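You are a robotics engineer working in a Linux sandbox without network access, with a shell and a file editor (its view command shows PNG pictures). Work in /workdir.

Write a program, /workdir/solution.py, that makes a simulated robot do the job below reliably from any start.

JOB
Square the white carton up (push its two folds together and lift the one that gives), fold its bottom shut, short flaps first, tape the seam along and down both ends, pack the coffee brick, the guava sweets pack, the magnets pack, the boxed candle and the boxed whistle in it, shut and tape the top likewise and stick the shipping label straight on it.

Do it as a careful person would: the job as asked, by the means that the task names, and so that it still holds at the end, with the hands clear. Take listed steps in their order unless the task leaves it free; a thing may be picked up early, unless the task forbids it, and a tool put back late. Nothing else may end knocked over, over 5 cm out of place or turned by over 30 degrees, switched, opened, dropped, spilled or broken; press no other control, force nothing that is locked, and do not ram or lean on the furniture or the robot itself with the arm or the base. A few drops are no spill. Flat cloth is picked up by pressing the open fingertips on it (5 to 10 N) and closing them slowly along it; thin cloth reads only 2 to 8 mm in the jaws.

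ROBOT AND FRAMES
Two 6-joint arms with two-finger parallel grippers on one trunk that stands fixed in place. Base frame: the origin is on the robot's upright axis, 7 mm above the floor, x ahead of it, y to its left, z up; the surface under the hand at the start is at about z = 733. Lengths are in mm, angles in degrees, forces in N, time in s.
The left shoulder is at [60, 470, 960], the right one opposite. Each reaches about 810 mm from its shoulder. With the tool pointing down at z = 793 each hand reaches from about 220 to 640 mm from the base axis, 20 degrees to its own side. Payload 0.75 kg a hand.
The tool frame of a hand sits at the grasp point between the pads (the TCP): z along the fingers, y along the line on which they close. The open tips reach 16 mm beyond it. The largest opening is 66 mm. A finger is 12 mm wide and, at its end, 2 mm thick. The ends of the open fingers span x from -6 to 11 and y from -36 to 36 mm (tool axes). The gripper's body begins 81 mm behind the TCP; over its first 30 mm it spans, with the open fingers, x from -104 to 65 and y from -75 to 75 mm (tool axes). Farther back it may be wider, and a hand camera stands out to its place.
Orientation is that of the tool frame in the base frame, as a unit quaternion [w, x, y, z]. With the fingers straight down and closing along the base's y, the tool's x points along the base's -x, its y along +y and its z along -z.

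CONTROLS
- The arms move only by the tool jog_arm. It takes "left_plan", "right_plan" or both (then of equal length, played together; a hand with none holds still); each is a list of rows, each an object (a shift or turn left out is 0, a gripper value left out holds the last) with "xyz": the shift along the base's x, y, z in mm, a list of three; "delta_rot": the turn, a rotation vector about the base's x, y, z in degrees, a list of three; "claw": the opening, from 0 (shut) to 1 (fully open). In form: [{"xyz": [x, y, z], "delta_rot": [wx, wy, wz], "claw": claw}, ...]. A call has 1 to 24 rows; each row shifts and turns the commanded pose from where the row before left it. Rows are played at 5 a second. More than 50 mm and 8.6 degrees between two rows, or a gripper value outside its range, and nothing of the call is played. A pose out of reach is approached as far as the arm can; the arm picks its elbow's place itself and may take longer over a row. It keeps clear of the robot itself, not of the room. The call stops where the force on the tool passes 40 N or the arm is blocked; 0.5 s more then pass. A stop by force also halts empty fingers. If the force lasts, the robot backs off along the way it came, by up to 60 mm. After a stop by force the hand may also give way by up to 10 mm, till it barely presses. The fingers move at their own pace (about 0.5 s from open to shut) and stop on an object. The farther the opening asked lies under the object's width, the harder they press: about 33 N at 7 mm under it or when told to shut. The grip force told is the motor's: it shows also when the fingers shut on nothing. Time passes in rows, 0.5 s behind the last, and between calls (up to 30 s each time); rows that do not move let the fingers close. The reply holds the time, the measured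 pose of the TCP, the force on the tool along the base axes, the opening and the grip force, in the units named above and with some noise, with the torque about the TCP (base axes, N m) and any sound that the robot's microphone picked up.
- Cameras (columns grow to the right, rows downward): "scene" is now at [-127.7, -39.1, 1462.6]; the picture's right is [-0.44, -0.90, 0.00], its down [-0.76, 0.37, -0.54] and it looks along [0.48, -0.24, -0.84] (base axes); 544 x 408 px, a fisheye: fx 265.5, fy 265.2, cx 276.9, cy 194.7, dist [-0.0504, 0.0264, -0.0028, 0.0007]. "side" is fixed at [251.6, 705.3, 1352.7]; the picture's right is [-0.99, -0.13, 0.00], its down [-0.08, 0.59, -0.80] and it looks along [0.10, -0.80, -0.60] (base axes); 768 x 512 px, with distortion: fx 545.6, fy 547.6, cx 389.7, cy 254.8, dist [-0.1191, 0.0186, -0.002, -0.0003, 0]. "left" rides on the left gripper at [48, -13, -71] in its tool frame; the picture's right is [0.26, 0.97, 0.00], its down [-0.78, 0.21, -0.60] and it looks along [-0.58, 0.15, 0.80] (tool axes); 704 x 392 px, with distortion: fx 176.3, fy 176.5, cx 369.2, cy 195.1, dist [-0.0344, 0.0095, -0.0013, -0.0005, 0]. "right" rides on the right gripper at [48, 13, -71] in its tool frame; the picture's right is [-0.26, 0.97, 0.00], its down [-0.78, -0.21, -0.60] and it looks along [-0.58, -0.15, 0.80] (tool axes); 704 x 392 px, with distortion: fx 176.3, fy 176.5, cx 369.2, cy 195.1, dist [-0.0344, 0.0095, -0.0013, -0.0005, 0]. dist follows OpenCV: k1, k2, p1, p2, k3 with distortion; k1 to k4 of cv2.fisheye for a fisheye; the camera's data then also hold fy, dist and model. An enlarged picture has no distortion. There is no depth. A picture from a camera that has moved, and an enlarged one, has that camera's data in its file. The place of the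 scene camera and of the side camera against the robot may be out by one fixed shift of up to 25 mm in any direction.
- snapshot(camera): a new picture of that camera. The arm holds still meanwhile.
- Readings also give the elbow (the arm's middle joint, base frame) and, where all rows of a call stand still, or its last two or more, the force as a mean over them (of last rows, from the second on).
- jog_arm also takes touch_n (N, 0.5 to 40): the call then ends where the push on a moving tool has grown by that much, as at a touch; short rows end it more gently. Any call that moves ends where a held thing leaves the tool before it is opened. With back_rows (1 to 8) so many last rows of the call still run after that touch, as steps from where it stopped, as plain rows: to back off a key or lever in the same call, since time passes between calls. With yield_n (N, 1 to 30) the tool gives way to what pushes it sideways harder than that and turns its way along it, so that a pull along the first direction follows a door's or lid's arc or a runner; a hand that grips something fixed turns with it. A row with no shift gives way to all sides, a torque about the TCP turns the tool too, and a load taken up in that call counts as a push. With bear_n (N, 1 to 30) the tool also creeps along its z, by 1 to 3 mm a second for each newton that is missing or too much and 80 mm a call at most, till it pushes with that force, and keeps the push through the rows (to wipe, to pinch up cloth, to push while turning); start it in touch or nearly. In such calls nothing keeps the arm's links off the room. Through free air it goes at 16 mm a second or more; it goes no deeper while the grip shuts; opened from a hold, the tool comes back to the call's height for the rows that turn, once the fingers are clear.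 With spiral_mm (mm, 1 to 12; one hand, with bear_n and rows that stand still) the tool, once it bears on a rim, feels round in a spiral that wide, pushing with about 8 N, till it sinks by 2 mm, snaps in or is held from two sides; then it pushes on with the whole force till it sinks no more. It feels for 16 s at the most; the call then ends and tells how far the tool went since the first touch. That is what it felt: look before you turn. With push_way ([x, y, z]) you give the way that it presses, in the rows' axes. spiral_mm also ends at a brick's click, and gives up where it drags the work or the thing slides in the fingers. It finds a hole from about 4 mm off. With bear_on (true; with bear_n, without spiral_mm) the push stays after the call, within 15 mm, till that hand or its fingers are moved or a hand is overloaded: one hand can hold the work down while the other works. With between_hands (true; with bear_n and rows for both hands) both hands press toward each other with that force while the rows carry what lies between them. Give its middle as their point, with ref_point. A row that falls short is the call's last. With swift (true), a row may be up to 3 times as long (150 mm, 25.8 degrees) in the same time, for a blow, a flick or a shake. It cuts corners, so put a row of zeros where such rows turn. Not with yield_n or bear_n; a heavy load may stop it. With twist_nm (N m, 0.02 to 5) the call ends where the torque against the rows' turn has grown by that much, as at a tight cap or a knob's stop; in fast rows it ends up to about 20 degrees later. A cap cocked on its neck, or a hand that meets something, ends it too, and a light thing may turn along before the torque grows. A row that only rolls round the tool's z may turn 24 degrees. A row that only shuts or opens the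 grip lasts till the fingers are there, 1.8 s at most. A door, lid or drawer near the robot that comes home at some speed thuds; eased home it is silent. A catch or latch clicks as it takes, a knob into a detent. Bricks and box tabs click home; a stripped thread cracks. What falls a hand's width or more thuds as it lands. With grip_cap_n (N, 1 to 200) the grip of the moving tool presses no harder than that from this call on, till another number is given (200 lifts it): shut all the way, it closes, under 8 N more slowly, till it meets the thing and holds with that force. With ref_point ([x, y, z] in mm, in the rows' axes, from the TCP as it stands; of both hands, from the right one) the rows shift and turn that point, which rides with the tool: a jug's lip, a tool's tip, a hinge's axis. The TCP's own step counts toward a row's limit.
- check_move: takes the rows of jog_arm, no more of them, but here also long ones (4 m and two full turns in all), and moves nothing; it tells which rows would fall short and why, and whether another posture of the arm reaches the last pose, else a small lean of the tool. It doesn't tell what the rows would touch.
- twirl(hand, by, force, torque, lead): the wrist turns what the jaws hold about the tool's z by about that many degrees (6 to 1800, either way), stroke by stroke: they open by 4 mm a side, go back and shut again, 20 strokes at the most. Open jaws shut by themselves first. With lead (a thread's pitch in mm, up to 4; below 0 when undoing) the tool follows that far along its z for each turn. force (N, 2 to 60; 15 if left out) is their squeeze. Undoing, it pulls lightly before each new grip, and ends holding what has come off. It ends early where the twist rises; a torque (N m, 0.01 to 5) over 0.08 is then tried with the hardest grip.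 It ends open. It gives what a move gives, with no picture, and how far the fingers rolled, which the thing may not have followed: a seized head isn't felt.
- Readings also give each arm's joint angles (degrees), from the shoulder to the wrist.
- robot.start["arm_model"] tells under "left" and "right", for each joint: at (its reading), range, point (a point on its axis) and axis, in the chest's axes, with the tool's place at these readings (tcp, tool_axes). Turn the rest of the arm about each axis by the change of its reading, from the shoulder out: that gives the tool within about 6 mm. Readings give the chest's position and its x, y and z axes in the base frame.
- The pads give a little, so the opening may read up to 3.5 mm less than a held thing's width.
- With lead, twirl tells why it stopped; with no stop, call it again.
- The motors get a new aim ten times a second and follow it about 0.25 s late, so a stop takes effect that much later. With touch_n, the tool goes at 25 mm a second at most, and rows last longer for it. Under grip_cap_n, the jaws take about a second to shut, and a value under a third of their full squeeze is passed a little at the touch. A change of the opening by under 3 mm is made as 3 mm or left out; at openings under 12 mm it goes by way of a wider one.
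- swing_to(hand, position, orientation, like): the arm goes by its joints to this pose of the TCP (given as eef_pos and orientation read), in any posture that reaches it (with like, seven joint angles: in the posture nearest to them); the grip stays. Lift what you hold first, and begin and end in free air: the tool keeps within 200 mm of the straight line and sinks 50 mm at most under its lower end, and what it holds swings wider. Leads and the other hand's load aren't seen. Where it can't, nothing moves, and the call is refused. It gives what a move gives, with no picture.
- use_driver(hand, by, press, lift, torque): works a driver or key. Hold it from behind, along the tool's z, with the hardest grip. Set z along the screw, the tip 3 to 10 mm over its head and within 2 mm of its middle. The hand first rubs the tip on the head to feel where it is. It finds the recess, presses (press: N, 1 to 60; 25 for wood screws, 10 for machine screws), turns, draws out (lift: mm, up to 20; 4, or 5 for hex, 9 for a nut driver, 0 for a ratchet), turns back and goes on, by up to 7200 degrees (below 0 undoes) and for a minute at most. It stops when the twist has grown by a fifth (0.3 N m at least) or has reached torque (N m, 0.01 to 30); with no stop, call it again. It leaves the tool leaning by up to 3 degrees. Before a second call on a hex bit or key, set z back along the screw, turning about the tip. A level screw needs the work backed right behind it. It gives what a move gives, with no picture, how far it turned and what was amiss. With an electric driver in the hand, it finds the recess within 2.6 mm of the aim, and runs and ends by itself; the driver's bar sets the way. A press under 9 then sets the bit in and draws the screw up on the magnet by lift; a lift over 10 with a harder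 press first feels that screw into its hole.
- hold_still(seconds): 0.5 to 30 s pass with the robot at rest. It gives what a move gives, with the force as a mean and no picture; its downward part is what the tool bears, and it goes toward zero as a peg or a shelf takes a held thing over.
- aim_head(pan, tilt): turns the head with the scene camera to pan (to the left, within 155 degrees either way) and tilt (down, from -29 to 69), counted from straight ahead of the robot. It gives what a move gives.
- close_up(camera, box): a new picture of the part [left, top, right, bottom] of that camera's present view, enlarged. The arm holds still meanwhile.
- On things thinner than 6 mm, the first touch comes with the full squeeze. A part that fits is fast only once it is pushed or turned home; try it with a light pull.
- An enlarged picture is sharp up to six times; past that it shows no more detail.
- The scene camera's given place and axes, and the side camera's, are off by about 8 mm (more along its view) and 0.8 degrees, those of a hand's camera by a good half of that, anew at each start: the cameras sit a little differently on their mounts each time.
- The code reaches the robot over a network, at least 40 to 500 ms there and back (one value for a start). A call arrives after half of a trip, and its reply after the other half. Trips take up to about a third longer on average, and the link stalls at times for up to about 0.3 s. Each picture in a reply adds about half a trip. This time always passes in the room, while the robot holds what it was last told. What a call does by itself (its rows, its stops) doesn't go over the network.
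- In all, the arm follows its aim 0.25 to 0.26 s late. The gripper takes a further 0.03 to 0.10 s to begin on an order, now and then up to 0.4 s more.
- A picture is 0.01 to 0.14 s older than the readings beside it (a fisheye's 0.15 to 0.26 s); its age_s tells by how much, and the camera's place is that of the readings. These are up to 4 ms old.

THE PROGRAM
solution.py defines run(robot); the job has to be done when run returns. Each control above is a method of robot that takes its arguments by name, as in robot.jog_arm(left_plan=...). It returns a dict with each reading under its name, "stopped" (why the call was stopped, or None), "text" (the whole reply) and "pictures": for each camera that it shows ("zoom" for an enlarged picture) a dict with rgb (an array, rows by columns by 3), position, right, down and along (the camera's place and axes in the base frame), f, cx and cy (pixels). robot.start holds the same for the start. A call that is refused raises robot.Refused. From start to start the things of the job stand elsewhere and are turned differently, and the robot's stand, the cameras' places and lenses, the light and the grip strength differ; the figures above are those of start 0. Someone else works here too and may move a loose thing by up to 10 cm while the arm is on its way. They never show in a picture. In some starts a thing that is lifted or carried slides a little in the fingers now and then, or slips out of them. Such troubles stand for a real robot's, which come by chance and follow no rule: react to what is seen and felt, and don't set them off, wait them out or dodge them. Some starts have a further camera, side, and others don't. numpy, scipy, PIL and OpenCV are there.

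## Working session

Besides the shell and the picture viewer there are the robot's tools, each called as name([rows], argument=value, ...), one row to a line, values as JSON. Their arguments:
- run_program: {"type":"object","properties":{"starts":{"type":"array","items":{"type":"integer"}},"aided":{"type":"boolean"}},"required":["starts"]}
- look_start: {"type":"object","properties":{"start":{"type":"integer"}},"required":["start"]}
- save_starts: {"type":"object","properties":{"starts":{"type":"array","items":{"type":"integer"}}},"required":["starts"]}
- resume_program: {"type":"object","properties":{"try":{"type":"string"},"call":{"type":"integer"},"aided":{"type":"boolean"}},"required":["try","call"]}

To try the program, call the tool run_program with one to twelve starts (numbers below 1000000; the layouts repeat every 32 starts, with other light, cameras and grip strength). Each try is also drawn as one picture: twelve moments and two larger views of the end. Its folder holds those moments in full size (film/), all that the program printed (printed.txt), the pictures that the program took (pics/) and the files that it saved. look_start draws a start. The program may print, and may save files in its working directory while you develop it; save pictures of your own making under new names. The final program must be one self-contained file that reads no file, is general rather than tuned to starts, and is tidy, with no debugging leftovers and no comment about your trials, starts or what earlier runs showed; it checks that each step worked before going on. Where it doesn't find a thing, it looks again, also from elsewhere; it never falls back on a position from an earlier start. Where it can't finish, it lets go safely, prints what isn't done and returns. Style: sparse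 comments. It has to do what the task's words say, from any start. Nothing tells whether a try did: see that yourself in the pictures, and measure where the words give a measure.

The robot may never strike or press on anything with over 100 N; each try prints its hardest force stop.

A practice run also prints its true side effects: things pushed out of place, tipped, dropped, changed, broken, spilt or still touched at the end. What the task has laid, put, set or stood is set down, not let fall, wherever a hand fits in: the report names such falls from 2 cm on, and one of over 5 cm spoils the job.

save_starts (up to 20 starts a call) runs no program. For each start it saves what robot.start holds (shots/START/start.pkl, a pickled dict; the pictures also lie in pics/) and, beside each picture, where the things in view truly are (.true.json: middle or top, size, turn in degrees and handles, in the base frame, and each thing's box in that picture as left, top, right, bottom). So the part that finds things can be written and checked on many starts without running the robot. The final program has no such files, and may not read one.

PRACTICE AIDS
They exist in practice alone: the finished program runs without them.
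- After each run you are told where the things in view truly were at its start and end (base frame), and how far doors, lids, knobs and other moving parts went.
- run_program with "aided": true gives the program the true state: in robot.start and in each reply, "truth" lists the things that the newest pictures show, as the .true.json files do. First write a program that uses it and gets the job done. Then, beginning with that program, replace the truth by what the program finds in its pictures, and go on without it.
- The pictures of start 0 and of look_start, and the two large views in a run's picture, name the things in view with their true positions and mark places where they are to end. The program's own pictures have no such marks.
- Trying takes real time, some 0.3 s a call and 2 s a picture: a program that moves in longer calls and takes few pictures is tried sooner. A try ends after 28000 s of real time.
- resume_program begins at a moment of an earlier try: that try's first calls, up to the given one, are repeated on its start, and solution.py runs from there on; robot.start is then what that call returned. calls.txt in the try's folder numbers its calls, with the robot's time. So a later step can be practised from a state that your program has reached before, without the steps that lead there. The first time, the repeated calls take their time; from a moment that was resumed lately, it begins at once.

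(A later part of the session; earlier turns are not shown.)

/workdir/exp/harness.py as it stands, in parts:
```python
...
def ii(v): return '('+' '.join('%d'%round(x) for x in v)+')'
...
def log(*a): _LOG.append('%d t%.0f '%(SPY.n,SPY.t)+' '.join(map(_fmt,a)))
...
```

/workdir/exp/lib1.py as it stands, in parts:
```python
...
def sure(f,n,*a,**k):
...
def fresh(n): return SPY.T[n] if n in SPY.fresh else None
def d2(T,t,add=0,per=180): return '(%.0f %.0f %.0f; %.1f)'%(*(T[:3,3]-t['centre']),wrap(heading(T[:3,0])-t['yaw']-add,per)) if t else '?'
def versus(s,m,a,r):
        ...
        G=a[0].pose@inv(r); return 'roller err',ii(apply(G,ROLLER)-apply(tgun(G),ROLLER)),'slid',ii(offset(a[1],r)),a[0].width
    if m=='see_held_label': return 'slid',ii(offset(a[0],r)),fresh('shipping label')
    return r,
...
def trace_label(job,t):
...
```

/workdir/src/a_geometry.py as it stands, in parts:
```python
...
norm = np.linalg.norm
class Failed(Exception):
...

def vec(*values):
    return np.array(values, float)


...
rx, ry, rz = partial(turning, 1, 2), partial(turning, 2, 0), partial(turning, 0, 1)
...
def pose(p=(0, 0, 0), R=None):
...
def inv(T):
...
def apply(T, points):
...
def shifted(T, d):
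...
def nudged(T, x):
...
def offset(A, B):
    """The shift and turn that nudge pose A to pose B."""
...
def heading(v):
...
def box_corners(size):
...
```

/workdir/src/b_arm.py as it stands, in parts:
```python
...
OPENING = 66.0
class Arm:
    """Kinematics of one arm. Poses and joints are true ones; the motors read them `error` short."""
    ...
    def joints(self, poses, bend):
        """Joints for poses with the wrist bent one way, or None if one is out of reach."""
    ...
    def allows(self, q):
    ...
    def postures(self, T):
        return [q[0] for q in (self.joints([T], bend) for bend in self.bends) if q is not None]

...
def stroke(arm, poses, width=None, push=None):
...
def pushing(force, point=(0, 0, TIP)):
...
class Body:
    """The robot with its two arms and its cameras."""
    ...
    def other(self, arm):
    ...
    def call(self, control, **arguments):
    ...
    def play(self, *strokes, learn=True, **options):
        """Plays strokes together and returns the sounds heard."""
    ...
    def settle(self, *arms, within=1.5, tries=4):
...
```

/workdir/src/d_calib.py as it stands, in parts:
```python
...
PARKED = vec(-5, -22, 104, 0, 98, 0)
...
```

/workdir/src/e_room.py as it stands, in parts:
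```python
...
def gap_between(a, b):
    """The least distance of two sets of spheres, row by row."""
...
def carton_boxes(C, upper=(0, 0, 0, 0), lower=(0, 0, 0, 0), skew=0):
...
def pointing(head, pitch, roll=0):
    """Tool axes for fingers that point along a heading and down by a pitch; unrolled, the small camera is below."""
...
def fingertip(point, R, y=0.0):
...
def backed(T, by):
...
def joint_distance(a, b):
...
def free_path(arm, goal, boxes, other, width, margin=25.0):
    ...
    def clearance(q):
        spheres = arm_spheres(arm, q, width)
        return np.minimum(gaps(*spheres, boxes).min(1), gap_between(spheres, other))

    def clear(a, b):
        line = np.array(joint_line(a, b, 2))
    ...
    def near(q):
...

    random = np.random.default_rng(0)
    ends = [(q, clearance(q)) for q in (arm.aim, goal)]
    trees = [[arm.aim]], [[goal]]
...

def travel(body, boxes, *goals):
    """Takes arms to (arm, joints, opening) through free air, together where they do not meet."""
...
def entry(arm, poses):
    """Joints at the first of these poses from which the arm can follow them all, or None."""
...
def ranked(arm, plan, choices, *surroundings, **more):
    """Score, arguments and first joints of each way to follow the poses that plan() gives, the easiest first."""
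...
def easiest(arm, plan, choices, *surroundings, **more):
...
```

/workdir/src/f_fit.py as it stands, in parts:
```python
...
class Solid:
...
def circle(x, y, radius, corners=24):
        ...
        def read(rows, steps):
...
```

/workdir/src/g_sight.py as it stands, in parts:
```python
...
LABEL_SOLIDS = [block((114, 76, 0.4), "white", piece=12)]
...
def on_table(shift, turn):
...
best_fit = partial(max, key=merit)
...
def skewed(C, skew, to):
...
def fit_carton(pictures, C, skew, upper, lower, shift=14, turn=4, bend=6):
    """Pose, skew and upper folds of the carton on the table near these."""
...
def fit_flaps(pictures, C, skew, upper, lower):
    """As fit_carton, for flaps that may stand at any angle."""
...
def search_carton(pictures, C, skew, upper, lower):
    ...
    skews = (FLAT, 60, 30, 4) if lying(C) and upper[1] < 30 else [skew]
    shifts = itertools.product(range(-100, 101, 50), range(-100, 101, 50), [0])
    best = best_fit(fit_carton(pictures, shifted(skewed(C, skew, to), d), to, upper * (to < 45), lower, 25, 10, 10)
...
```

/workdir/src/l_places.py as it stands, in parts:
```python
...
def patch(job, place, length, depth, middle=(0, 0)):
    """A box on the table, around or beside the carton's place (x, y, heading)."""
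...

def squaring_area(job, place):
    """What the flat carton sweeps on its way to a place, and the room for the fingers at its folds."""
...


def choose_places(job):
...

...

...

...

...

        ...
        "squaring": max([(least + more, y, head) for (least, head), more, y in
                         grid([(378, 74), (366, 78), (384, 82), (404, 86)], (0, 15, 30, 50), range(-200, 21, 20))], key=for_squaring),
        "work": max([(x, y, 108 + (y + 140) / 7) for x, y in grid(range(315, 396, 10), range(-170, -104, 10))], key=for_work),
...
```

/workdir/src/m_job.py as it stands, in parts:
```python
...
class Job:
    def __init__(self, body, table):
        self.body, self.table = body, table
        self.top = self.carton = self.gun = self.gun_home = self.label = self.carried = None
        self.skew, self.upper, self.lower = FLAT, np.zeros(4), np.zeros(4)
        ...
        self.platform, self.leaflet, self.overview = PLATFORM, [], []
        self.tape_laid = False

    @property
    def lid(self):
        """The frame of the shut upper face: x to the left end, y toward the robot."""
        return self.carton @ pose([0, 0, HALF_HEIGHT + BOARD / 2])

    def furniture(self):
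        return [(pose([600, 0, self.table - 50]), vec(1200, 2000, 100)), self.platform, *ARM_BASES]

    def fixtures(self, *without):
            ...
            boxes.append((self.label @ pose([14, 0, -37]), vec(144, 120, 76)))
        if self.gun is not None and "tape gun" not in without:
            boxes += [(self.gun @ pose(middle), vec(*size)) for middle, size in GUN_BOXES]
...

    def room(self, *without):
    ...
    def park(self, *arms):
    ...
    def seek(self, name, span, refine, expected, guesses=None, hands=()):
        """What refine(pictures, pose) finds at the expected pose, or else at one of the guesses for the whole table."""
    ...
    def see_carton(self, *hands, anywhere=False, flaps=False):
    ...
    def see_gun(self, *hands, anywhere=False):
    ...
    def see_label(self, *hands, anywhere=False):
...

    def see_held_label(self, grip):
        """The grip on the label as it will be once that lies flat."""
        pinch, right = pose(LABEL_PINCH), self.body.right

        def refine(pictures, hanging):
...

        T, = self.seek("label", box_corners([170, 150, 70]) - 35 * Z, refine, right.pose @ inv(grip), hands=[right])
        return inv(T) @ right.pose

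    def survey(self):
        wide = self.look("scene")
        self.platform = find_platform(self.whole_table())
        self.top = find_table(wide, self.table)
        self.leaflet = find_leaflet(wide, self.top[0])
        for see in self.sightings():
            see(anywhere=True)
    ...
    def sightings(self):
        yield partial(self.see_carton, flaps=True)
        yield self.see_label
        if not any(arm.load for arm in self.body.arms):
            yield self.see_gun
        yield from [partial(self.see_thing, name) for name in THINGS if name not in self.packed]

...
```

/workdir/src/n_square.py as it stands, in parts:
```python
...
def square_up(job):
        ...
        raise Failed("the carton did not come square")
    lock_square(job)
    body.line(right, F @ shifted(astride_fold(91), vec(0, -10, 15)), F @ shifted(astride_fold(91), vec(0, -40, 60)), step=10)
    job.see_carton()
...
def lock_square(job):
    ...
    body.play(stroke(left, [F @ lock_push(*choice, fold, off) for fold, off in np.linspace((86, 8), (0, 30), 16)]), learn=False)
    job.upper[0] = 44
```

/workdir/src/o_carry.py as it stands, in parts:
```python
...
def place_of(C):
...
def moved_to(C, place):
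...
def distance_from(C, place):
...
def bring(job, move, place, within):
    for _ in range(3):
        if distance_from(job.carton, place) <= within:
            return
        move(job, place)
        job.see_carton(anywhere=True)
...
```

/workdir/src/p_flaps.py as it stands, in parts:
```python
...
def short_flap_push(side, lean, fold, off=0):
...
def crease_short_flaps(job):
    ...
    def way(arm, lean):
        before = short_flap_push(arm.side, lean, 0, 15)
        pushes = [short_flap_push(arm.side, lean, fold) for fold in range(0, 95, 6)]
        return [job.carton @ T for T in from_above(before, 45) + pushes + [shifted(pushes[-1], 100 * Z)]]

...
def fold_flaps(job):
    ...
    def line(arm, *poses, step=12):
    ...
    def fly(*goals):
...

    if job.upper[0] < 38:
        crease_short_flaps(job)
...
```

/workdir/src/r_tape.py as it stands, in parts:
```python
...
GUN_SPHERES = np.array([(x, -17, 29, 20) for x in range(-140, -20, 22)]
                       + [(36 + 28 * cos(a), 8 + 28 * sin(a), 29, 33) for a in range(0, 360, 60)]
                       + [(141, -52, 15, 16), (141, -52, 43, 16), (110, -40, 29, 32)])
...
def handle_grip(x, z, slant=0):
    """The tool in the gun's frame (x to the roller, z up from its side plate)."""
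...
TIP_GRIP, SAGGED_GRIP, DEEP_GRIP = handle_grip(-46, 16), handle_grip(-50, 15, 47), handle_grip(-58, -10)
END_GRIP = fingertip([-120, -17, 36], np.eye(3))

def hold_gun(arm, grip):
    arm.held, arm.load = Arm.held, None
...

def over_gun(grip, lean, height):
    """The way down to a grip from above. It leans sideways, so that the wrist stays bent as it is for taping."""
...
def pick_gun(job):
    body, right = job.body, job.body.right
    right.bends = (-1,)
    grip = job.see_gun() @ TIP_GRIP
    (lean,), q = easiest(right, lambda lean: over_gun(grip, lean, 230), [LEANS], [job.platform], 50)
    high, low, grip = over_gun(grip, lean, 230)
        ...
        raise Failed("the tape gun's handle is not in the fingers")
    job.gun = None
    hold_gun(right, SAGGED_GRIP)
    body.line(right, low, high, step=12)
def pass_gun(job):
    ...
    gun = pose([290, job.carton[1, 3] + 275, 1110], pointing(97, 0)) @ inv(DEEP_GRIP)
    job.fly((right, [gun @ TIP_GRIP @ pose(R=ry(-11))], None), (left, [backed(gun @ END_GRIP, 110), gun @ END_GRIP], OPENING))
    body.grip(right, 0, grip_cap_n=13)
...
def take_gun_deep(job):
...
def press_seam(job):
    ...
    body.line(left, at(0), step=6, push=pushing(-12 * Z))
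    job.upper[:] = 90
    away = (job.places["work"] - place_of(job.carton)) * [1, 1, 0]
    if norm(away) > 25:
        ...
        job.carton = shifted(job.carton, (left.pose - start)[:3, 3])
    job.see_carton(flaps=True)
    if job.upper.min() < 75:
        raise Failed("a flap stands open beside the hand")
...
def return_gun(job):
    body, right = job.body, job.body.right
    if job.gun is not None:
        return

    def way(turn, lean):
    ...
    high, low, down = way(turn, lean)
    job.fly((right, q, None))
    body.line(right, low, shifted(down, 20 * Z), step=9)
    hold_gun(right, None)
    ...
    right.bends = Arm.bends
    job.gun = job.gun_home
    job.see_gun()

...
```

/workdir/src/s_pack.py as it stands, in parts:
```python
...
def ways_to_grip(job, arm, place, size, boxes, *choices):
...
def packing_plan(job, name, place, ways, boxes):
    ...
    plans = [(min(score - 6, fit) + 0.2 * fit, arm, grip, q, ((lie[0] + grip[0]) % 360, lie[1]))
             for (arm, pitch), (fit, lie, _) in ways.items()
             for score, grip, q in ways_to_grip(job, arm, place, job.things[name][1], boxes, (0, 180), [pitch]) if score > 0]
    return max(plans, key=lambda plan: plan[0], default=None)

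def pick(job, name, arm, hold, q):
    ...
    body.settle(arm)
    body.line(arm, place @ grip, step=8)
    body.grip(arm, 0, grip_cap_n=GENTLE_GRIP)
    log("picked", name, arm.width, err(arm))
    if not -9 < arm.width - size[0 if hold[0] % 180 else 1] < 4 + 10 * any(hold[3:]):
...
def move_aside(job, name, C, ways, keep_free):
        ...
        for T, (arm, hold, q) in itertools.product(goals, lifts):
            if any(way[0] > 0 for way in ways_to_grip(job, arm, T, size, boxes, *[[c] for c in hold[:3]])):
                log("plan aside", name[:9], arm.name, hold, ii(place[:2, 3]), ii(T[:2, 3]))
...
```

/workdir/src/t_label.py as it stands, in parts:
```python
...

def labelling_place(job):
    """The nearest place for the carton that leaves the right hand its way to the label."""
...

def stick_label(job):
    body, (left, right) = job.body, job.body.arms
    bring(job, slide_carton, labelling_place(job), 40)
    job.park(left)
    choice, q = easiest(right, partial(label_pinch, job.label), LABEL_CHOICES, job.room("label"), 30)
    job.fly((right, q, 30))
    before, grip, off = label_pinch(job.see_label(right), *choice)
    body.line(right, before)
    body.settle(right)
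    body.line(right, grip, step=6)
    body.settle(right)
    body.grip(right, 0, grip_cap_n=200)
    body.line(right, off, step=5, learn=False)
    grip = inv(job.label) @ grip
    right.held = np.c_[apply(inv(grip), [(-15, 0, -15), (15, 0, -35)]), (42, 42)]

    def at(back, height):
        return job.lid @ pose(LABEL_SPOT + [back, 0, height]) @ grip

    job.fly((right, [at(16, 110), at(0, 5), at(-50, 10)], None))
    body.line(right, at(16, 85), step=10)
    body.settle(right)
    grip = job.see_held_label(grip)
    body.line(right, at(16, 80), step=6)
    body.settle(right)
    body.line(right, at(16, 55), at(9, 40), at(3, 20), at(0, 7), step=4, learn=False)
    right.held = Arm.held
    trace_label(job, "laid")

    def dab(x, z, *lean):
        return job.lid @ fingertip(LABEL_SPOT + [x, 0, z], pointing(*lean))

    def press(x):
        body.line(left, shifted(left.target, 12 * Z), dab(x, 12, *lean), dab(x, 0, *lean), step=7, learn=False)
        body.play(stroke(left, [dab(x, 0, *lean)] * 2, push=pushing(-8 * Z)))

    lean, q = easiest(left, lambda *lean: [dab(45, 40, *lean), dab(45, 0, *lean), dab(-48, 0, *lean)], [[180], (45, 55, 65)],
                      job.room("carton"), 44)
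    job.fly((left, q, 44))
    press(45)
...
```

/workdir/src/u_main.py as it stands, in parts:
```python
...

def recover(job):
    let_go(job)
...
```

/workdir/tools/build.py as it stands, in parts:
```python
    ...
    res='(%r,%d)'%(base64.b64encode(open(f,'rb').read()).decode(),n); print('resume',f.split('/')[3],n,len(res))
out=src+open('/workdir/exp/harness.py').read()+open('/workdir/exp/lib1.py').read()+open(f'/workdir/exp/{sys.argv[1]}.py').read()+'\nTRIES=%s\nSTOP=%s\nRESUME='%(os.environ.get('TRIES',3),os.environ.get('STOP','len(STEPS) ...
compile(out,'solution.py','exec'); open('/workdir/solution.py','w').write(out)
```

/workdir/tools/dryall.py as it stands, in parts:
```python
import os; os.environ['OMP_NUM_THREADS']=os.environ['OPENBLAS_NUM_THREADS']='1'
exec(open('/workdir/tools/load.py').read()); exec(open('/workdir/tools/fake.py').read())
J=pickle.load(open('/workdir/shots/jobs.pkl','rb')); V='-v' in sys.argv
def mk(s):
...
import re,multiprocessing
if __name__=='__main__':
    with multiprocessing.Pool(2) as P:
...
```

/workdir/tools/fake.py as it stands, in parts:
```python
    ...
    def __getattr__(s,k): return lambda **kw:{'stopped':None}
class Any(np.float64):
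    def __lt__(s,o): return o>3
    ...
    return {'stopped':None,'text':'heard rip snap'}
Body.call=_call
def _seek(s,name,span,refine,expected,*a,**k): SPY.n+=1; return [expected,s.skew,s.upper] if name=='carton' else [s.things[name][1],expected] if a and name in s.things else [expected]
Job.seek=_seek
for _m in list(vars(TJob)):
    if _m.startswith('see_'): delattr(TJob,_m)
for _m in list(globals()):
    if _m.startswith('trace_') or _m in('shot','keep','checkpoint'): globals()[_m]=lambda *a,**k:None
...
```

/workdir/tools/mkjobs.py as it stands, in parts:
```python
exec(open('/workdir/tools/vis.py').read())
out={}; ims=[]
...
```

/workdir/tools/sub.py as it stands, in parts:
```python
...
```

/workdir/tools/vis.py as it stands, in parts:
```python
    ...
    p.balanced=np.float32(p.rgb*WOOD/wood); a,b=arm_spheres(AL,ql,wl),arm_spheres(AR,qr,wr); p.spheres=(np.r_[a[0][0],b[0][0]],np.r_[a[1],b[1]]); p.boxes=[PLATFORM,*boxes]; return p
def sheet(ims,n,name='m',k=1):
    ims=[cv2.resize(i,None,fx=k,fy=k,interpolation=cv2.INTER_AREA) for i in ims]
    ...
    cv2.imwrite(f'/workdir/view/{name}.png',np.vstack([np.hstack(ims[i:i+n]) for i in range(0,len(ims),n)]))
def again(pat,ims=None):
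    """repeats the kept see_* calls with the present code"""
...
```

```bash
cd /workdir && python3 - <<'E'
exec(open('tools/sub.py').read())
# --- paths
sub('src/e_room.py',"gap_between(spheres, other))\n\n    def clear","gap_between(spheres, other) - 20)\n\n    def clear")
cut('src/e_room.py',"    random = np.random.default_rng(0)\n    ends","def travel(",'''    def straightened(path):
        corners = [path[0]]
        while len(path) > 1:
            path = path[next(i for i in range(len(path) - 1, 0, -1) if i == 1 or clear(path[0], path[i])):]
            corners.append(path[0])
        return np.array(corners)

    random = np.random.default_rng(0)
    ends = [(q, clearance(q)) for q in (arm.aim, goal)]
    if clear(arm.aim, goal):
        return [goal]
    trees, paths = ([[arm.aim]], [[goal]]), []
    for k in range(600):
        mine, theirs = trees[k % 2], trees[1 - k % 2]
        path = mine[random.integers(len(mine))]
        q = near(path[-1])
        if arm.allows(q) and max(q[4] * np.sign(end[4]) for end, _ in ends) > 20 and clear(path[-1], q):
            mine.append(path + [q])
            nearest = sorted(theirs, key=lambda p: joint_distance(p[-1], q))[:3]
            paths += [straightened((mine[-1] + rest[::-1])[::1 - 2 * (k % 2)]) for rest in nearest if clear(q, rest[-1])][:1]
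        if len(paths) > (7 if len(arm.held) else 1):
            break
    return list(min(paths, key=lambda p: joint_distance(p[1:], p[:-1]).sum())[1:]) if paths else None


''')
# --- gun bookkeeping
sub('src/m_job.py','if self.gun is not None and "tape gun" not in without:','if self.gun is not None and not self.gun_held and "tape gun" not in without:')
sub('src/m_job.py','''        if not any(arm.load for arm in self.body.arms):
''','''        if not self.gun_held:
''')
sub('src/m_job.py','''    def furniture(self):''','''    @property
    def gun_held(self):
        return any(arm.load for arm in self.body.arms)

    def furniture(self):''')
sub('src/m_job.py','self.label = self.carried = None','self.label = self.label_grip = self.carried = None')
sub('src/m_job.py','self.tape_laid = False','self.tape_laid = self.label_laid = False')
sub('src/m_job.py','''        yield self.see_label
''','''        if self.label_grip is None:
            yield self.see_label
''')
sub('src/r_tape.py','''    right.bends = (-1,)
    grip = job.see_gun() @ TIP_GRIP
''','''    left_at = job.gun
    grip = job.see_gun(anywhere=True) @ TIP_GRIP
    job.gun_home = job.gun @ inv(left_at) @ job.gun_home
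    right.bends = (-1,)
''')
sub('src/r_tape.py','''    job.gun = None
''','')
sub('src/r_tape.py','''job.fly((right, [gun @ TIP_GRIP @ pose(R=ry(-11))], None), (left, [backed(gun @ END_GRIP, 110), gun @ END_GRIP], OPENING))''',
 '''job.fly((left, [backed(gun @ END_GRIP, 110), gun @ END_GRIP], OPENING), (right, [gun @ TIP_GRIP @ pose(R=ry(-11))], None))''')
sub('src/r_tape.py','''    if job.gun is not None:
        return
''','''    if body.left.load:
        take_gun_deep(job)
    if not right.load:
        return
''')
cut('src/r_tape.py','def hold_gun(','def over_gun','''def hold_gun(arm, *grips):
    arm.held = np.vstack([Arm.held] + [np.c_[apply(inv(grip), GUN_SPHERES[:, :3]), GUN_SPHERES[:, 3]] for grip in grips])
    arm.load = (4, apply(inv(grips[0]), [20, -5, 25])) if grips else None


''')
sub('src/r_tape.py',', None)\n',')\n',1) if 0 else None
for a in('right','left'): sub('src/r_tape.py',f'hold_gun({a}, None)',f'hold_gun({a})',0)
sub('src/r_tape.py','''    job.fly((right, q, None))
    body.line(right, low, shifted''','''    hold_gun(right, DEEP_GRIP, handle_grip(-58, -10, 30))
    job.fly((right, q, None))
    body.line(right, low, shifted''')
sub('src/r_tape.py','''    job.gun = job.gun_home
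    job.see_gun()''','''    job.see_gun(anywhere=True)''')
sub('src/r_tape.py','''    hold_gun(right)
    body.line(right, down''','''    hold_gun(right)
    job.gun = job.gun_home
    body.line(right, down''')
sub('src/r_tape.py','''    job.upper[:] = 90
    away =''','''    was_shut, job.upper = job.upper.min() > 80, np.full(4, 90.0)
    away =''')
sub('src/r_tape.py','''    job.see_carton(flaps=True)
    if job.upper.min() < 75''','''    job.see_carton(flaps=not was_shut)
    if job.upper.min() < 75''')
# --- carton
cut('src/g_sight.py','    shifts = itertools.product(range(-100',None,'''    for reach, step, turns in (100, 50, [0]), (180, 60, (-50, -25, 0, 25, 50)):
        moves = itertools.product(*[range(-reach, reach + 1, step)] * 2, [0], [0], [0], turns)
        best = best_fit(fit_carton(pictures, nudged(skewed(C, skew, to), move), to, upper * (to < 45), lower, 25, 10, 10)
                        for move in moves for to in skews)
        best = fit_flaps(pictures, *best[:3], lower)
        if sure(*best[3:], 40):
            break
    return best[:3]
''')
sub('src/p_flaps.py','''        before = short_flap_push(arm.side, lean, 0, 15)
        pushes = [short_flap_push(arm.side, lean, fold) for fold in range(0, 95, 6)]
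''','''        folds = np.linspace(job.upper[1 - arm.side], 90, 16)
        before = short_flap_push(arm.side, lean, folds[0], 15)
        pushes = [short_flap_push(arm.side, lean, fold) for fold in folds]
''')
sub('src/p_flaps.py','if job.upper[0] < 38:','if job.upper[0] < 32:')
sub('src/n_square.py','''    lock_square(job)
    body.line(right''','''    for _ in range(3):
        if job.upper[0] < 40:
            lock_square(job)
    body.line(right''')
sub('src/n_square.py','''    job.upper[0] = 44
''','''    job.upper[0] = 42
    job.see_carton()
''')
# --- things
sub('src/s_pack.py','''    body.line(arm, place @ grip, step=8)
''','''    body.line(arm, place @ grip, step=8)
    body.settle(arm, within=6, tries=2)
''')
sub('src/s_pack.py','''(fit, lie, _) in ways.items()''','''(fit, lie, there) in ways.items()''')
sub('src/s_pack.py','''(0, 180), [pitch]) if score > 0]''','''(0, 180), [pitch])
             if score > 0 and q[4] * there[4] > 0]''')
sub('src/s_pack.py','''any(way[0] > 0 for way in ways_to_grip(''','''any(score > 0 and q[4] * there[4] > 0 for score, _, there in ways_to_grip(''')
# --- label
cut('src/t_label.py','def stick_label',None,'''def take_label(job):
    body, (left, right) = job.body, job.body.arms
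    bring(job, slide_carton, labelling_place(job), 40)
    job.park(left)
    choice, q = easiest(right, partial(label_pinch, job.label), LABEL_CHOICES, job.room("label"), 30)
    job.fly((right, q, 30))
    before, grip, off = label_pinch(job.see_label(right), *choice)
    body.line(right, before)
    body.settle(right)
    body.line(right, grip, step=6)
    body.settle(right)
    body.grip(right, 0, grip_cap_n=200)
    job.label_grip = inv(job.label) @ grip
    right.held = np.c_[apply(inv(job.label_grip), [(-15, 0, -15), (15, 0, -35)]), (42, 42)]
    body.line(right, off, step=5, learn=False)


def over_spot(job, back, height):
    return job.lid @ pose(LABEL_SPOT + [back, 0, height]) @ job.label_grip


def lay_label(job):
    """The label's free end meets the lid first; the hand keeps hold of the other."""
    body, right, at = job.body, job.body.right, partial(over_spot, job)
    job.see_carton()
    job.fly((right, [at(16, 110), at(0, 5), at(-50, 10)], None))
    body.line(right, at(16, 85), step=10)
    body.settle(right)
    if not succeeds(job.see_held_label) and succeeds(job.see_label):
        job.label_grip = None
        raise Failed("the label stayed on its feeder")
    body.line(right, at(16, 80), step=6)
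    body.settle(right)
    job.label_laid, right.held = True, Arm.held
    body.line(right, at(16, 55), at(9, 40), at(3, 20), at(0, 7), step=4, learn=False)
    trace_label(job, "laid")


def press_label(job):
    """In dabs, since wiping would drag the carton along."""
    body, (left, right) = job.body, job.body.arms

    def dab(x, z, *lean):
        return job.lid @ fingertip(LABEL_SPOT + [x, 0, z], pointing(*lean))

    def press(x):
        body.line(left, shifted(left.target, 12 * Z), dab(x, 12, *lean), dab(x, 0, *lean), step=7, learn=False)
        body.play(stroke(left, [dab(x, 0, *lean)] * 2, push=pushing(-8 * Z)))

    lean, q = easiest(left, lambda *lean: [dab(45, 40, *lean), dab(45, 0, *lean), dab(-48, 0, *lean), dab(-48, 30, *lean)],
                      [[180], (35, 45, 55, 65)], job.room("carton"), 44)
    job.fly((left, q, 44))
    press(45)
    press(22)
    if not right.opening:
        body.line(right, over_spot(job, 0, 9), learn=False)
        body.grip(right, 8)
        body.line(right, over_spot(job, -32, 10), step=4, learn=False)
        body.line(right, over_spot(job, -100, 80))
    for x in (0, -24, -48):
        press(x)
    body.line(left, dab(-48, 30, *lean))
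    trace_label(job, "done")
''')
sub('src/m_job.py','''    def see_held_label(self, grip):
        """The grip on the label as it will be once that lies flat."""
        pinch, right = pose(LABEL_PINCH), self.body.right
''','''    def see_held_label(self):
        """Finds the grip on the label as it will be once that lies flat."""
        pinch, right, grip = pose(LABEL_PINCH), self.body.right, self.label_grip
''')
sub('src/m_job.py','''hands=[right])
        return inv(T) @ right.pose
''','''hands=[right])
        self.label_grip = inv(T) @ right.pose
        return self.label_grip

    def see_stuck_label(self):
        refine = partial(fit_pose, solids=LABEL_SOLIDS, spread=on_table(10, 8))
        T, = self.seek("label", box_corners([220, 190, 0]), refine, self.lid @ pose(LABEL_SPOT + Z))
        return inv(self.lid) @ T
''')
sub('src/a_geometry.py','''def vec(''','''def succeeds(action):
    with suppress(Failed):
        action()
        return True
    return False


def vec(''')
sub('exp/lib1.py',"""return 'slid',ii(offset(a[0],r)),fresh('shipping label')""","""return 'grip',ii(r[:3,3]),fresh('shipping label')
    if m=='see_stuck_label': return ii(r[:3,3]),heading(r[:3,0]),d2(s.lid@r,fresh('shipping label'),90,360)""")
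sub('src/u_main.py','if job.gun is not None:','if not job.gun_held:')
cut('src/u_main.py','STEPS = ','def recover','''def stick_label(job):
    if job.label_grip is None:
        take_label(job)
    if not job.label_laid:
        lay_label(job)
    press_label(job)
    job.park()
    if abs(heading(job.see_stuck_label()[:3, 0])) > 12:
        raise Failed("the label is not straight")


def tidy_up(job):
    return_gun(job)
    for _ in range(3):
        job.park()
        if norm(offset(job.see_gun(anywhere=True), job.gun_home) * [1, 1, 1, 2, 2, 2]) < 35:
            return
        pick_gun(job)
        return_gun(job)
    raise Failed("the tape gun does not lie where it was")


STEPS = [("room", make_room), ("square", open_carton), ("stand", set_carton_up), ("fold1", shut_flaps), ("tape1", tape_seam),
         ("flip", turn_over), ("pack", fill), ("fold2", shut_flaps), ("tape2", tape_seam), ("label", stick_label), ("tidy", tidy_up)]


def let_go(job):
    """Frees the hands that hold nothing aloft, and backs them off."""
    body = job.body
    body.call("hold_still", seconds=1)
    for arm in body.arms:
        if arm.opening > 0 or arm.width < 6 and (arm.load or job.label_grip is None):
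            arm.held, arm.load, arm.bends = Arm.held, None, Arm.bends
        if not len(arm.held) and joint_distance(arm.aim, PARKED) > 10:
            body.grip(arm, min(arm.width + 12, OPENING))
            any(succeeds(partial(body.line, arm, T, step=12)) for T in (backed(arm.target, 60), shifted(arm.target, 60 * Z)))


''')
sub('tools/fake.py','Body.call=_call','''Body.call=_call
_swing=Body.swing
def _sw(s,a,q):
    if len(a.held): raise Failed('swing while holding')
    _swing(s,a,q)
Body.swing=_sw''')
E
tools/d.sh 2>&1 | tail -3; time python3 tools/dryall.py
```

```text
    out=src+open('/workdir/exp/harness.py').read()+open('/workdir/exp/lib1.py').read()+open(f'/workdir/exp/{sys.argv[1]}.py').read()+'\nTRIES=%s\nSTOP=%s\nRESUME='%(os.environ.get('TRIES',3),os.environ.get('STOP','len(STEPS)'))+res+'\n'
                                                                                                            ~~~~~~~~^^^
IndexError: list index out of rangemultiprocessing.pool.RemoteTraceback: 
"""
Traceback (most recent call last):
  File "/workdir/tools/dryall.py", line 13, in one
    try: f(job)
         ~^^^^^
  File "/workdir/src/u_main.py", line 51, in stick_label
    lay_label(job)
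    ~~~~~~~~~^^^^^
  File "/workdir/src/t_label.py", line 53, in lay_label
    job.fly((right, [at(16, 110), at(0, 5), at(-50, 10)], None))
    ~~~~~~~^^^^^^^^^^^^^^^^^^^^^^^^^^^^^^^^^^^^^^^^^^^^^^^^^^^^^
  File "/workdir/src/m_job.py", line 50, in fly
    travel(self.body, self.room(*without), *goals)
    ~~~~~~^^^^^^^^^^^^^^^^^^^^^^^^^^^^^^^^^^^^^^^^
  File "/workdir/src/e_room.py", line 162, in travel
    body.swing(s.arm, s.joints[rows[0]])
    ~~~~~~~~~~^^^^^^^^^^^^^^^^^^^^^^^^^^
  File "<string>", line 17, in _sw
Failed: swing while holding

During handling of the above exception, another exception occurred:

Traceback (most recent call last):
  File "/workdir/tools/dryall.py", line 15, in one
    fr=[x for x in traceback.extract_tb(e.__traceback__)[1:] if not isinstance(e,Failed) or x.filename[13]>'m']; out+=f' FAIL {name}: {e!r} '+'>'.join(f'{x.name}:{x.lineno}' for x in fr[-3:]); break
                                                                                            ~~~~~~~~~~^^^^
IndexError: string index out of range
"""

The above exception was the direct cause of the following exception:

Traceback (most recent call last):
  File "/workdir/tools/dryall.py", line 25, in <module>
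    for r in P.imap(one,[int(a) for a in sys.argv[1:] if a!='-v'] or range(32)): print(r,flush=True)
             ~~~~~~^^^^^^^^^^^^^^^^^^^^^^^^^^^^^^^^^^^^^^^^^^^^^^^^^^^^^^^^^^^^
IndexError: string index out of range

real	0m14.751s
user	0m27.996s
sys	0m0.378s
```

```bash
cd /workdir && python3 - <<'E'
exec(open('tools/sub.py').read())
sub('tools/dryall.py',"x.filename[13]>'m'","x.filename[13:14]>'m'")
cut('src/t_label.py','def labelling_place','    job.fly((right, q, 30))','''def dab(lid, x, z, lean):
    return lid @ fingertip(LABEL_SPOT + [x, 0, z], pointing(180, lean))


def dabs(lid, lean):
    return [dab(lid, x, z, lean) for x, z in ((45, 40), (45, 0), (-48, 0), (-48, 30))]


def way_to_label(job, place):
    """Score, choice and joints of the best pinch from which the label gets onto the carton at this place."""
    (left, right), lid = job.body.arms, moved_to(job.lid, place)
    boxes = job.room("carton", "label") + carton_boxes(moved_to(job.carton, place), job.upper, job.lower)
    ways = []
    for score, choice, q in ranked(right, partial(label_pinch, job.label), LABEL_CHOICES, boxes, 30):
        laid = [label_pinch(lid @ pose(LABEL_SPOT + by), *choice)[1] for by in ((16, 0, 110), (0, 0, 0), (-100, 0, 80))]
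        if right.joints(laid, np.sign(q[4])) is not None and entry(left, dabs(shifted(lid, vec(12, -25, 0)), 45)) is not None:
            ways.append((min(score, 12) - abs(choice[0]) / 3 - distance_from(job.carton, place) / 100, choice, q))
    return max(ways, key=lambda way: way[0], default=(-99, None, None))


def take_label(job):
    body, (left, right) = job.body, job.body.arms
    x, y, head = place_of(job.carton)
    places = [(x, y, head)] + [(job.places["packing"][0] + 15, y, head) for y in range(-80, 131, 30)]
    bring(job, slide_carton, max(places, key=lambda place: way_to_label(job, place)[0]), 25)
    job.park(left)
    _, choice, q = way_to_label(job, place_of(job.carton))
    log("plan label", ii(place_of(job.carton)), _, choice)
''')
cut('src/t_label.py','''
    def dab(x, z, *lean)''','''    job.fly((left, q, 44))''','''    (lean,), q = easiest(left, partial(dabs, job.lid), [(45, 55, 65)], job.room("carton"), 44)
    at = partial(dab, job.lid, lean=lean)

    def press(x):
        body.line(left, shifted(left.target, 12 * Z), at(x, 12), at(x, 0), step=7, learn=False)
        body.play(stroke(left, [at(x, 0)] * 2, push=pushing(-8 * Z)))

''')
sub('src/t_label.py','dab(-48, 30, *lean)','at(-48, 30)')
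sub('src/t_label.py','''    job.see_carton()
    job.fly((right, [at(16, 110), at(0, 5), at(-50, 10)], None))
''','''    job.see_carton()
    right.bends = (np.sign(right.aim[4]),)
    job.fly((right, [at(16, 110), at(0, 5), at(-50, 10)], None))
''')
sub('src/t_label.py','job.label_laid, right.held = True, Arm.held','job.label_laid, right.held, right.bends = True, Arm.held, Arm.bends')
E
time python3 tools/dryall.py
```

```text
0: 462c room+3 pack+1
1: 271c room+1 FAIL pack: Failed('swing while holding') <genexpr>:188>move_aside:148>put:98 pack+2
2: 487c room+5 tape1-32 tape2-32
3: 424c room+2
4: 407c
5: 422c pack+1
6: 471c room+5
7: 471c room+2 pack+2
8: 502c room+6 pack+1
9: 478c room+5
10: 464c room+4
11: 38c FAIL room: Failed('swing while holding') <genexpr>:169>move_aside:148>put:98 room+3
12: 451c room+3 stand-5 tape1-45 tape2-45 ['magnets pack']
13: 452c room+2 tape1-15 pack+1 tape2-15
14: 459c room+2 pack+2
15: 450c room+3
16: 9c FAIL room: Failed('swing while holding') <genexpr>:169>move_aside:148>put:98 room+1
17: 429c room+1 pack+1
18: 47c room+2 FAIL square: Failed('the carton does not come to its place') open_carton:6>bring:156
19: 414c
20: 215c FAIL pack: Failed('no hand can take the coffee brick to the carton') fill:44>pack_one:189 ['coffee brick']
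21: 417c pack+1
22: 266c room+2 FAIL pack: Failed('swing while holding') <genexpr>:188>move_aside:148>put:98 pack+1
23: 248c room+1 FAIL pack: Failed('no hand can take the guava sweets pack to the carton') fill:44>pack_one:189 ['guava sweets pack']
24: 473c room+4 pack+1
25: 420c pack+1
26: 425c room+1
27: 439c room+2 pack+1
28: 106c room+5 room 16s FAIL square: Failed('the left arm does not reach') open_carton:7>square_up:70 ['boxed whistle']
29: 410c
30: 449c room+2 pack+1
31: 453c room+3
real	3m20.901s
user	6m31.608s
sys	0m2.460s
```

```bash
cd /workdir && python3 - <<'E'
exec(open('tools/sub.py').read())
sub('src/b_arm.py','''        return [q[0] for q in (self.joints([T], bend) for bend in self.bends) if q is not None]''','''        """A hand that holds something keeps the bend of its wrist."""
        bends = [np.sign(self.aim[4])] if len(self.held) else self.bends
        return [q[0] for q in (self.joints([T], bend) for bend in bends) if q is not None]''')
sub('src/t_label.py','''    right.bends = (np.sign(right.aim[4]),)
''','')
sub('src/t_label.py','job.label_laid, right.held, right.bends = True, Arm.held, Arm.bends','job.label_laid, right.held = True, Arm.held')
sub('src/l_places.py','range(-200, 21, 20)','range(-160, 21, 20)')
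E
cat > tools/lay.py <<'E'
# lay.py starts: plan view of layouts
exec(open('/workdir/tools/dryall.py').read().split("def one")[0]); exec('def sheet'+open('/workdir/tools/vis.py').read().split('def sheet')[1].split('def again')[0])
def plan(job,s=''):
    im=np.full((420,660,3),255,np.uint8); px=lambda P:np.int32(np.c_[330-P[:,1]*.48,450-P[:,0]*.48])
    def box(b,c,t=''):
        P=apply(b[0],box_corners(b[1])); cv2.polylines(im,[cv2.convexHull(px(P))],True,c,1)
        if t: cv2.putText(im,t,tuple(px(P).mean(0).astype(int)-[12,0]),0,.35,c)
    box((job.top[0],np.r_[job.top[1],0]),(0,128,200)); box(job.platform,(0,0,0))
    for b in job.fixtures(): box(b,(0,0,200))
    for b in carton_boxes(job.carton,job.upper,job.lower,job.skew): box(b,(150,150,150))
    for n,b in job.things.items(): box(b,(200,0,0),n.replace('boxed ','')[:4])
    box(patch(job,job.places['squaring'],440,294),(0,200,0)); box(patch(job,job.places['work'],250,180),(200,0,200)); box(patch(job,job.places['packing'],250,180),(200,200,0))
    for y in(470,-470): cv2.circle(im,tuple(px(np.array([[60,y]]))[0]),int(594*.48),(220,220,220))
    cv2.putText(im,str(s),(5,20),0,.7,(0,0,0)); return im
if __name__=='__main__': sheet([plan(mk(int(s)),s) for s in sys.argv[1:]],2)
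E
python3 tools/lay.py 2 12 13 18 20 23 28 1; python3 tools/dryall.py 1 11 16 18 22 28
```

```text
1: 300c room+1 pack+2 FAIL fold2: Failed('the left arm does not reach') shut_flaps:17>bring:153>drag_open_carton:108
11: 478c room+5
16: 472c room+4 pack+1
18: 450c room+2 pack+1
22: 446c room+2 pack+1
28: 422c room+12 room 53s FAIL pack: Failed('no hand can take the boxed whistle to the carton') fill:44>pack_one:189 pack+1 ['boxed whistle']
```

View /workdir/view/m.png

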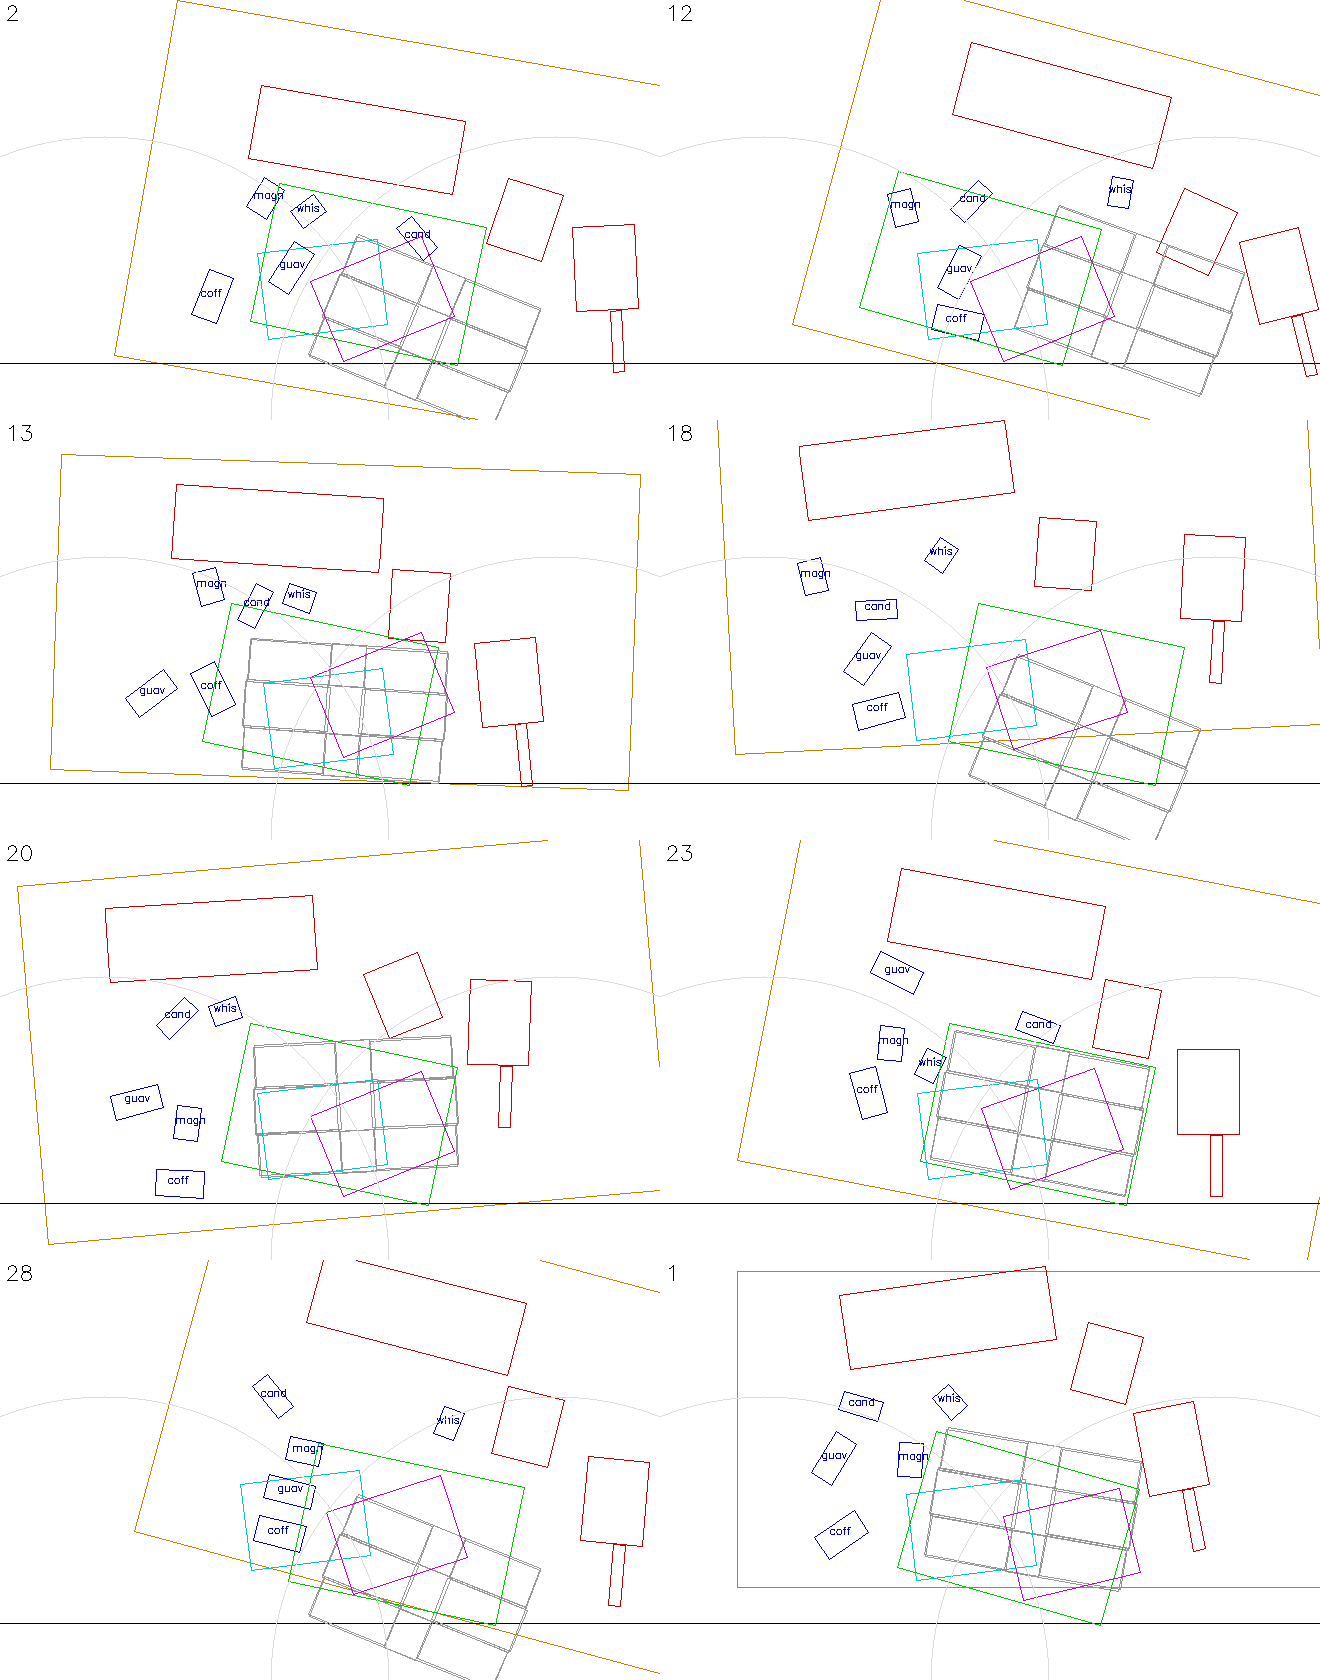

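```bash
cd /workdir && python3 tools/dryall.py 28 1 -v | grep -E "plan|squaring" | sed 's/np.float64//g' | cut -c1-150; python3 tools/dryall.py 2 12 -v | grep -E "easiest.* -[0-9]+\.[0-9]+ \(" | cut -c1-150
```

```text
{'squaring': (366, -160, 78), 'work': (365, -140, 108.0), 'packing': (395, 51.0, 97)}
1 t0 plan aside coffee br left (0, 0, 0, 0, 0) (367 105) (430 325)
14 t0 plan aside guava swe left (0, 0, 0, 0, 0) (454 84) (550 295)
27 t0 plan aside boxed whi right (0, 0, 0, 0, 0) (597 -248) (244 -258)
43 t0 plan aside magnets p left (0, -15, 0, 0, 10) (539 53) (595 190)
58 t0 plan aside boxed whi right (270, 15, 0, 0, 0) (244 -258) (580 -140)
72 t0 plan aside boxed whi right (90, -15, 0, 0, 0) (580 -140) (244 -258)
86 t0 plan aside boxed whi right (270, 15, 0, 0, 0) (244 -258) (580 -140)
100 t0 plan aside boxed whi right (90, -15, 0, 0, 0) (580 -140) (244 -258)
114 t0 plan aside boxed whi right (270, 15, 0, 0, 0) (244 -258) (580 -140)
128 t0 plan aside boxed whi right (90, -15, 0, 0, 0) (580 -140) (244 -258)
142 t0 plan aside boxed whi right (270, 15, 0, 0, 0) (244 -258) (580 -140)
156 t0 plan aside boxed whi right (90, -15, 0, 0, 0) (580 -140) (244 -258)
170 t0 plan left ['boxed whistle']
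170 t0 plan slide [('right', ((14.665717615705567), (40, 90, -10)))]
177 t0 plan slide [('left', ((11.840245104876631), ((170.0), 225, -10))), ('right', ((14.396787717901978), ((-136.0), 90, -10)))]
348 t0 plan coffee br l (0, 20) 3
365 t0 plan guava swe l (0, 10) 4
379 t0 plan magnets p l (0, -20) -3
393 t0 plan aside boxed can left (0, -30, 0.2, -24, -20) (653 119) (475 310)
408 t0 plan boxed can l (0, 10) 1
{'squaring': (378, -60, 74), 'work': (345, -170, 103.71428571428571), 'packing': (375, 39.0, 97)}
1 t0 plan aside magnets p left (0, 0, 0, 0, 0) (521 165) (325 430)
16 t0 plan left []
16 t0 plan slide [('left', ((13.83002777586681), ((136.0), 225, -10))), ('right', ((14.073516407212114), ((-136.0), 315, -10)))]
188 t0 plan coffee br l (180, 20) 3
206 t0 plan guava swe l (180, 20) 6
220 t0 plan magnets p l (0, 20) 7
235 t0 plan aside boxed can left (0, 0, 0, 0, -10) (633 269) (340 415)
249 t0 plan boxed can l (0, 10) 2
263 t0 plan aside boxed whi left (90, -45, 0, 0, 0) (641 83) (325 415)
278 t0 plan boxed whi l (0, 20) 5
223 t0 easiest right (0, -12) -31.86 (-17 -27 138 158 -63 -11) gap -26 at 4/6 box(500 1400 60) sph45
440 t0 easiest right (0, -12) -31.81 (-17 -27 138 158 -63 -11) gap -26 at 4/6 box(500 1400 60) sph45
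84 t0 easiest left (105,) -5.06 (4 55 83 -109 -95 55) gap 5 at 15/17 box(500 1400 60) sph37
190 t0 easiest right (0, -12) -45.23 (-34 -26 137 163 -55 -40) gap -35 at 5/6 box(500 1400 60) sph45
404 t0 easiest right (0, -12) -45.20 (-34 -26 137 163 -55 -40) gap -35 at 5/6 box(500 1400 60) sph45
```

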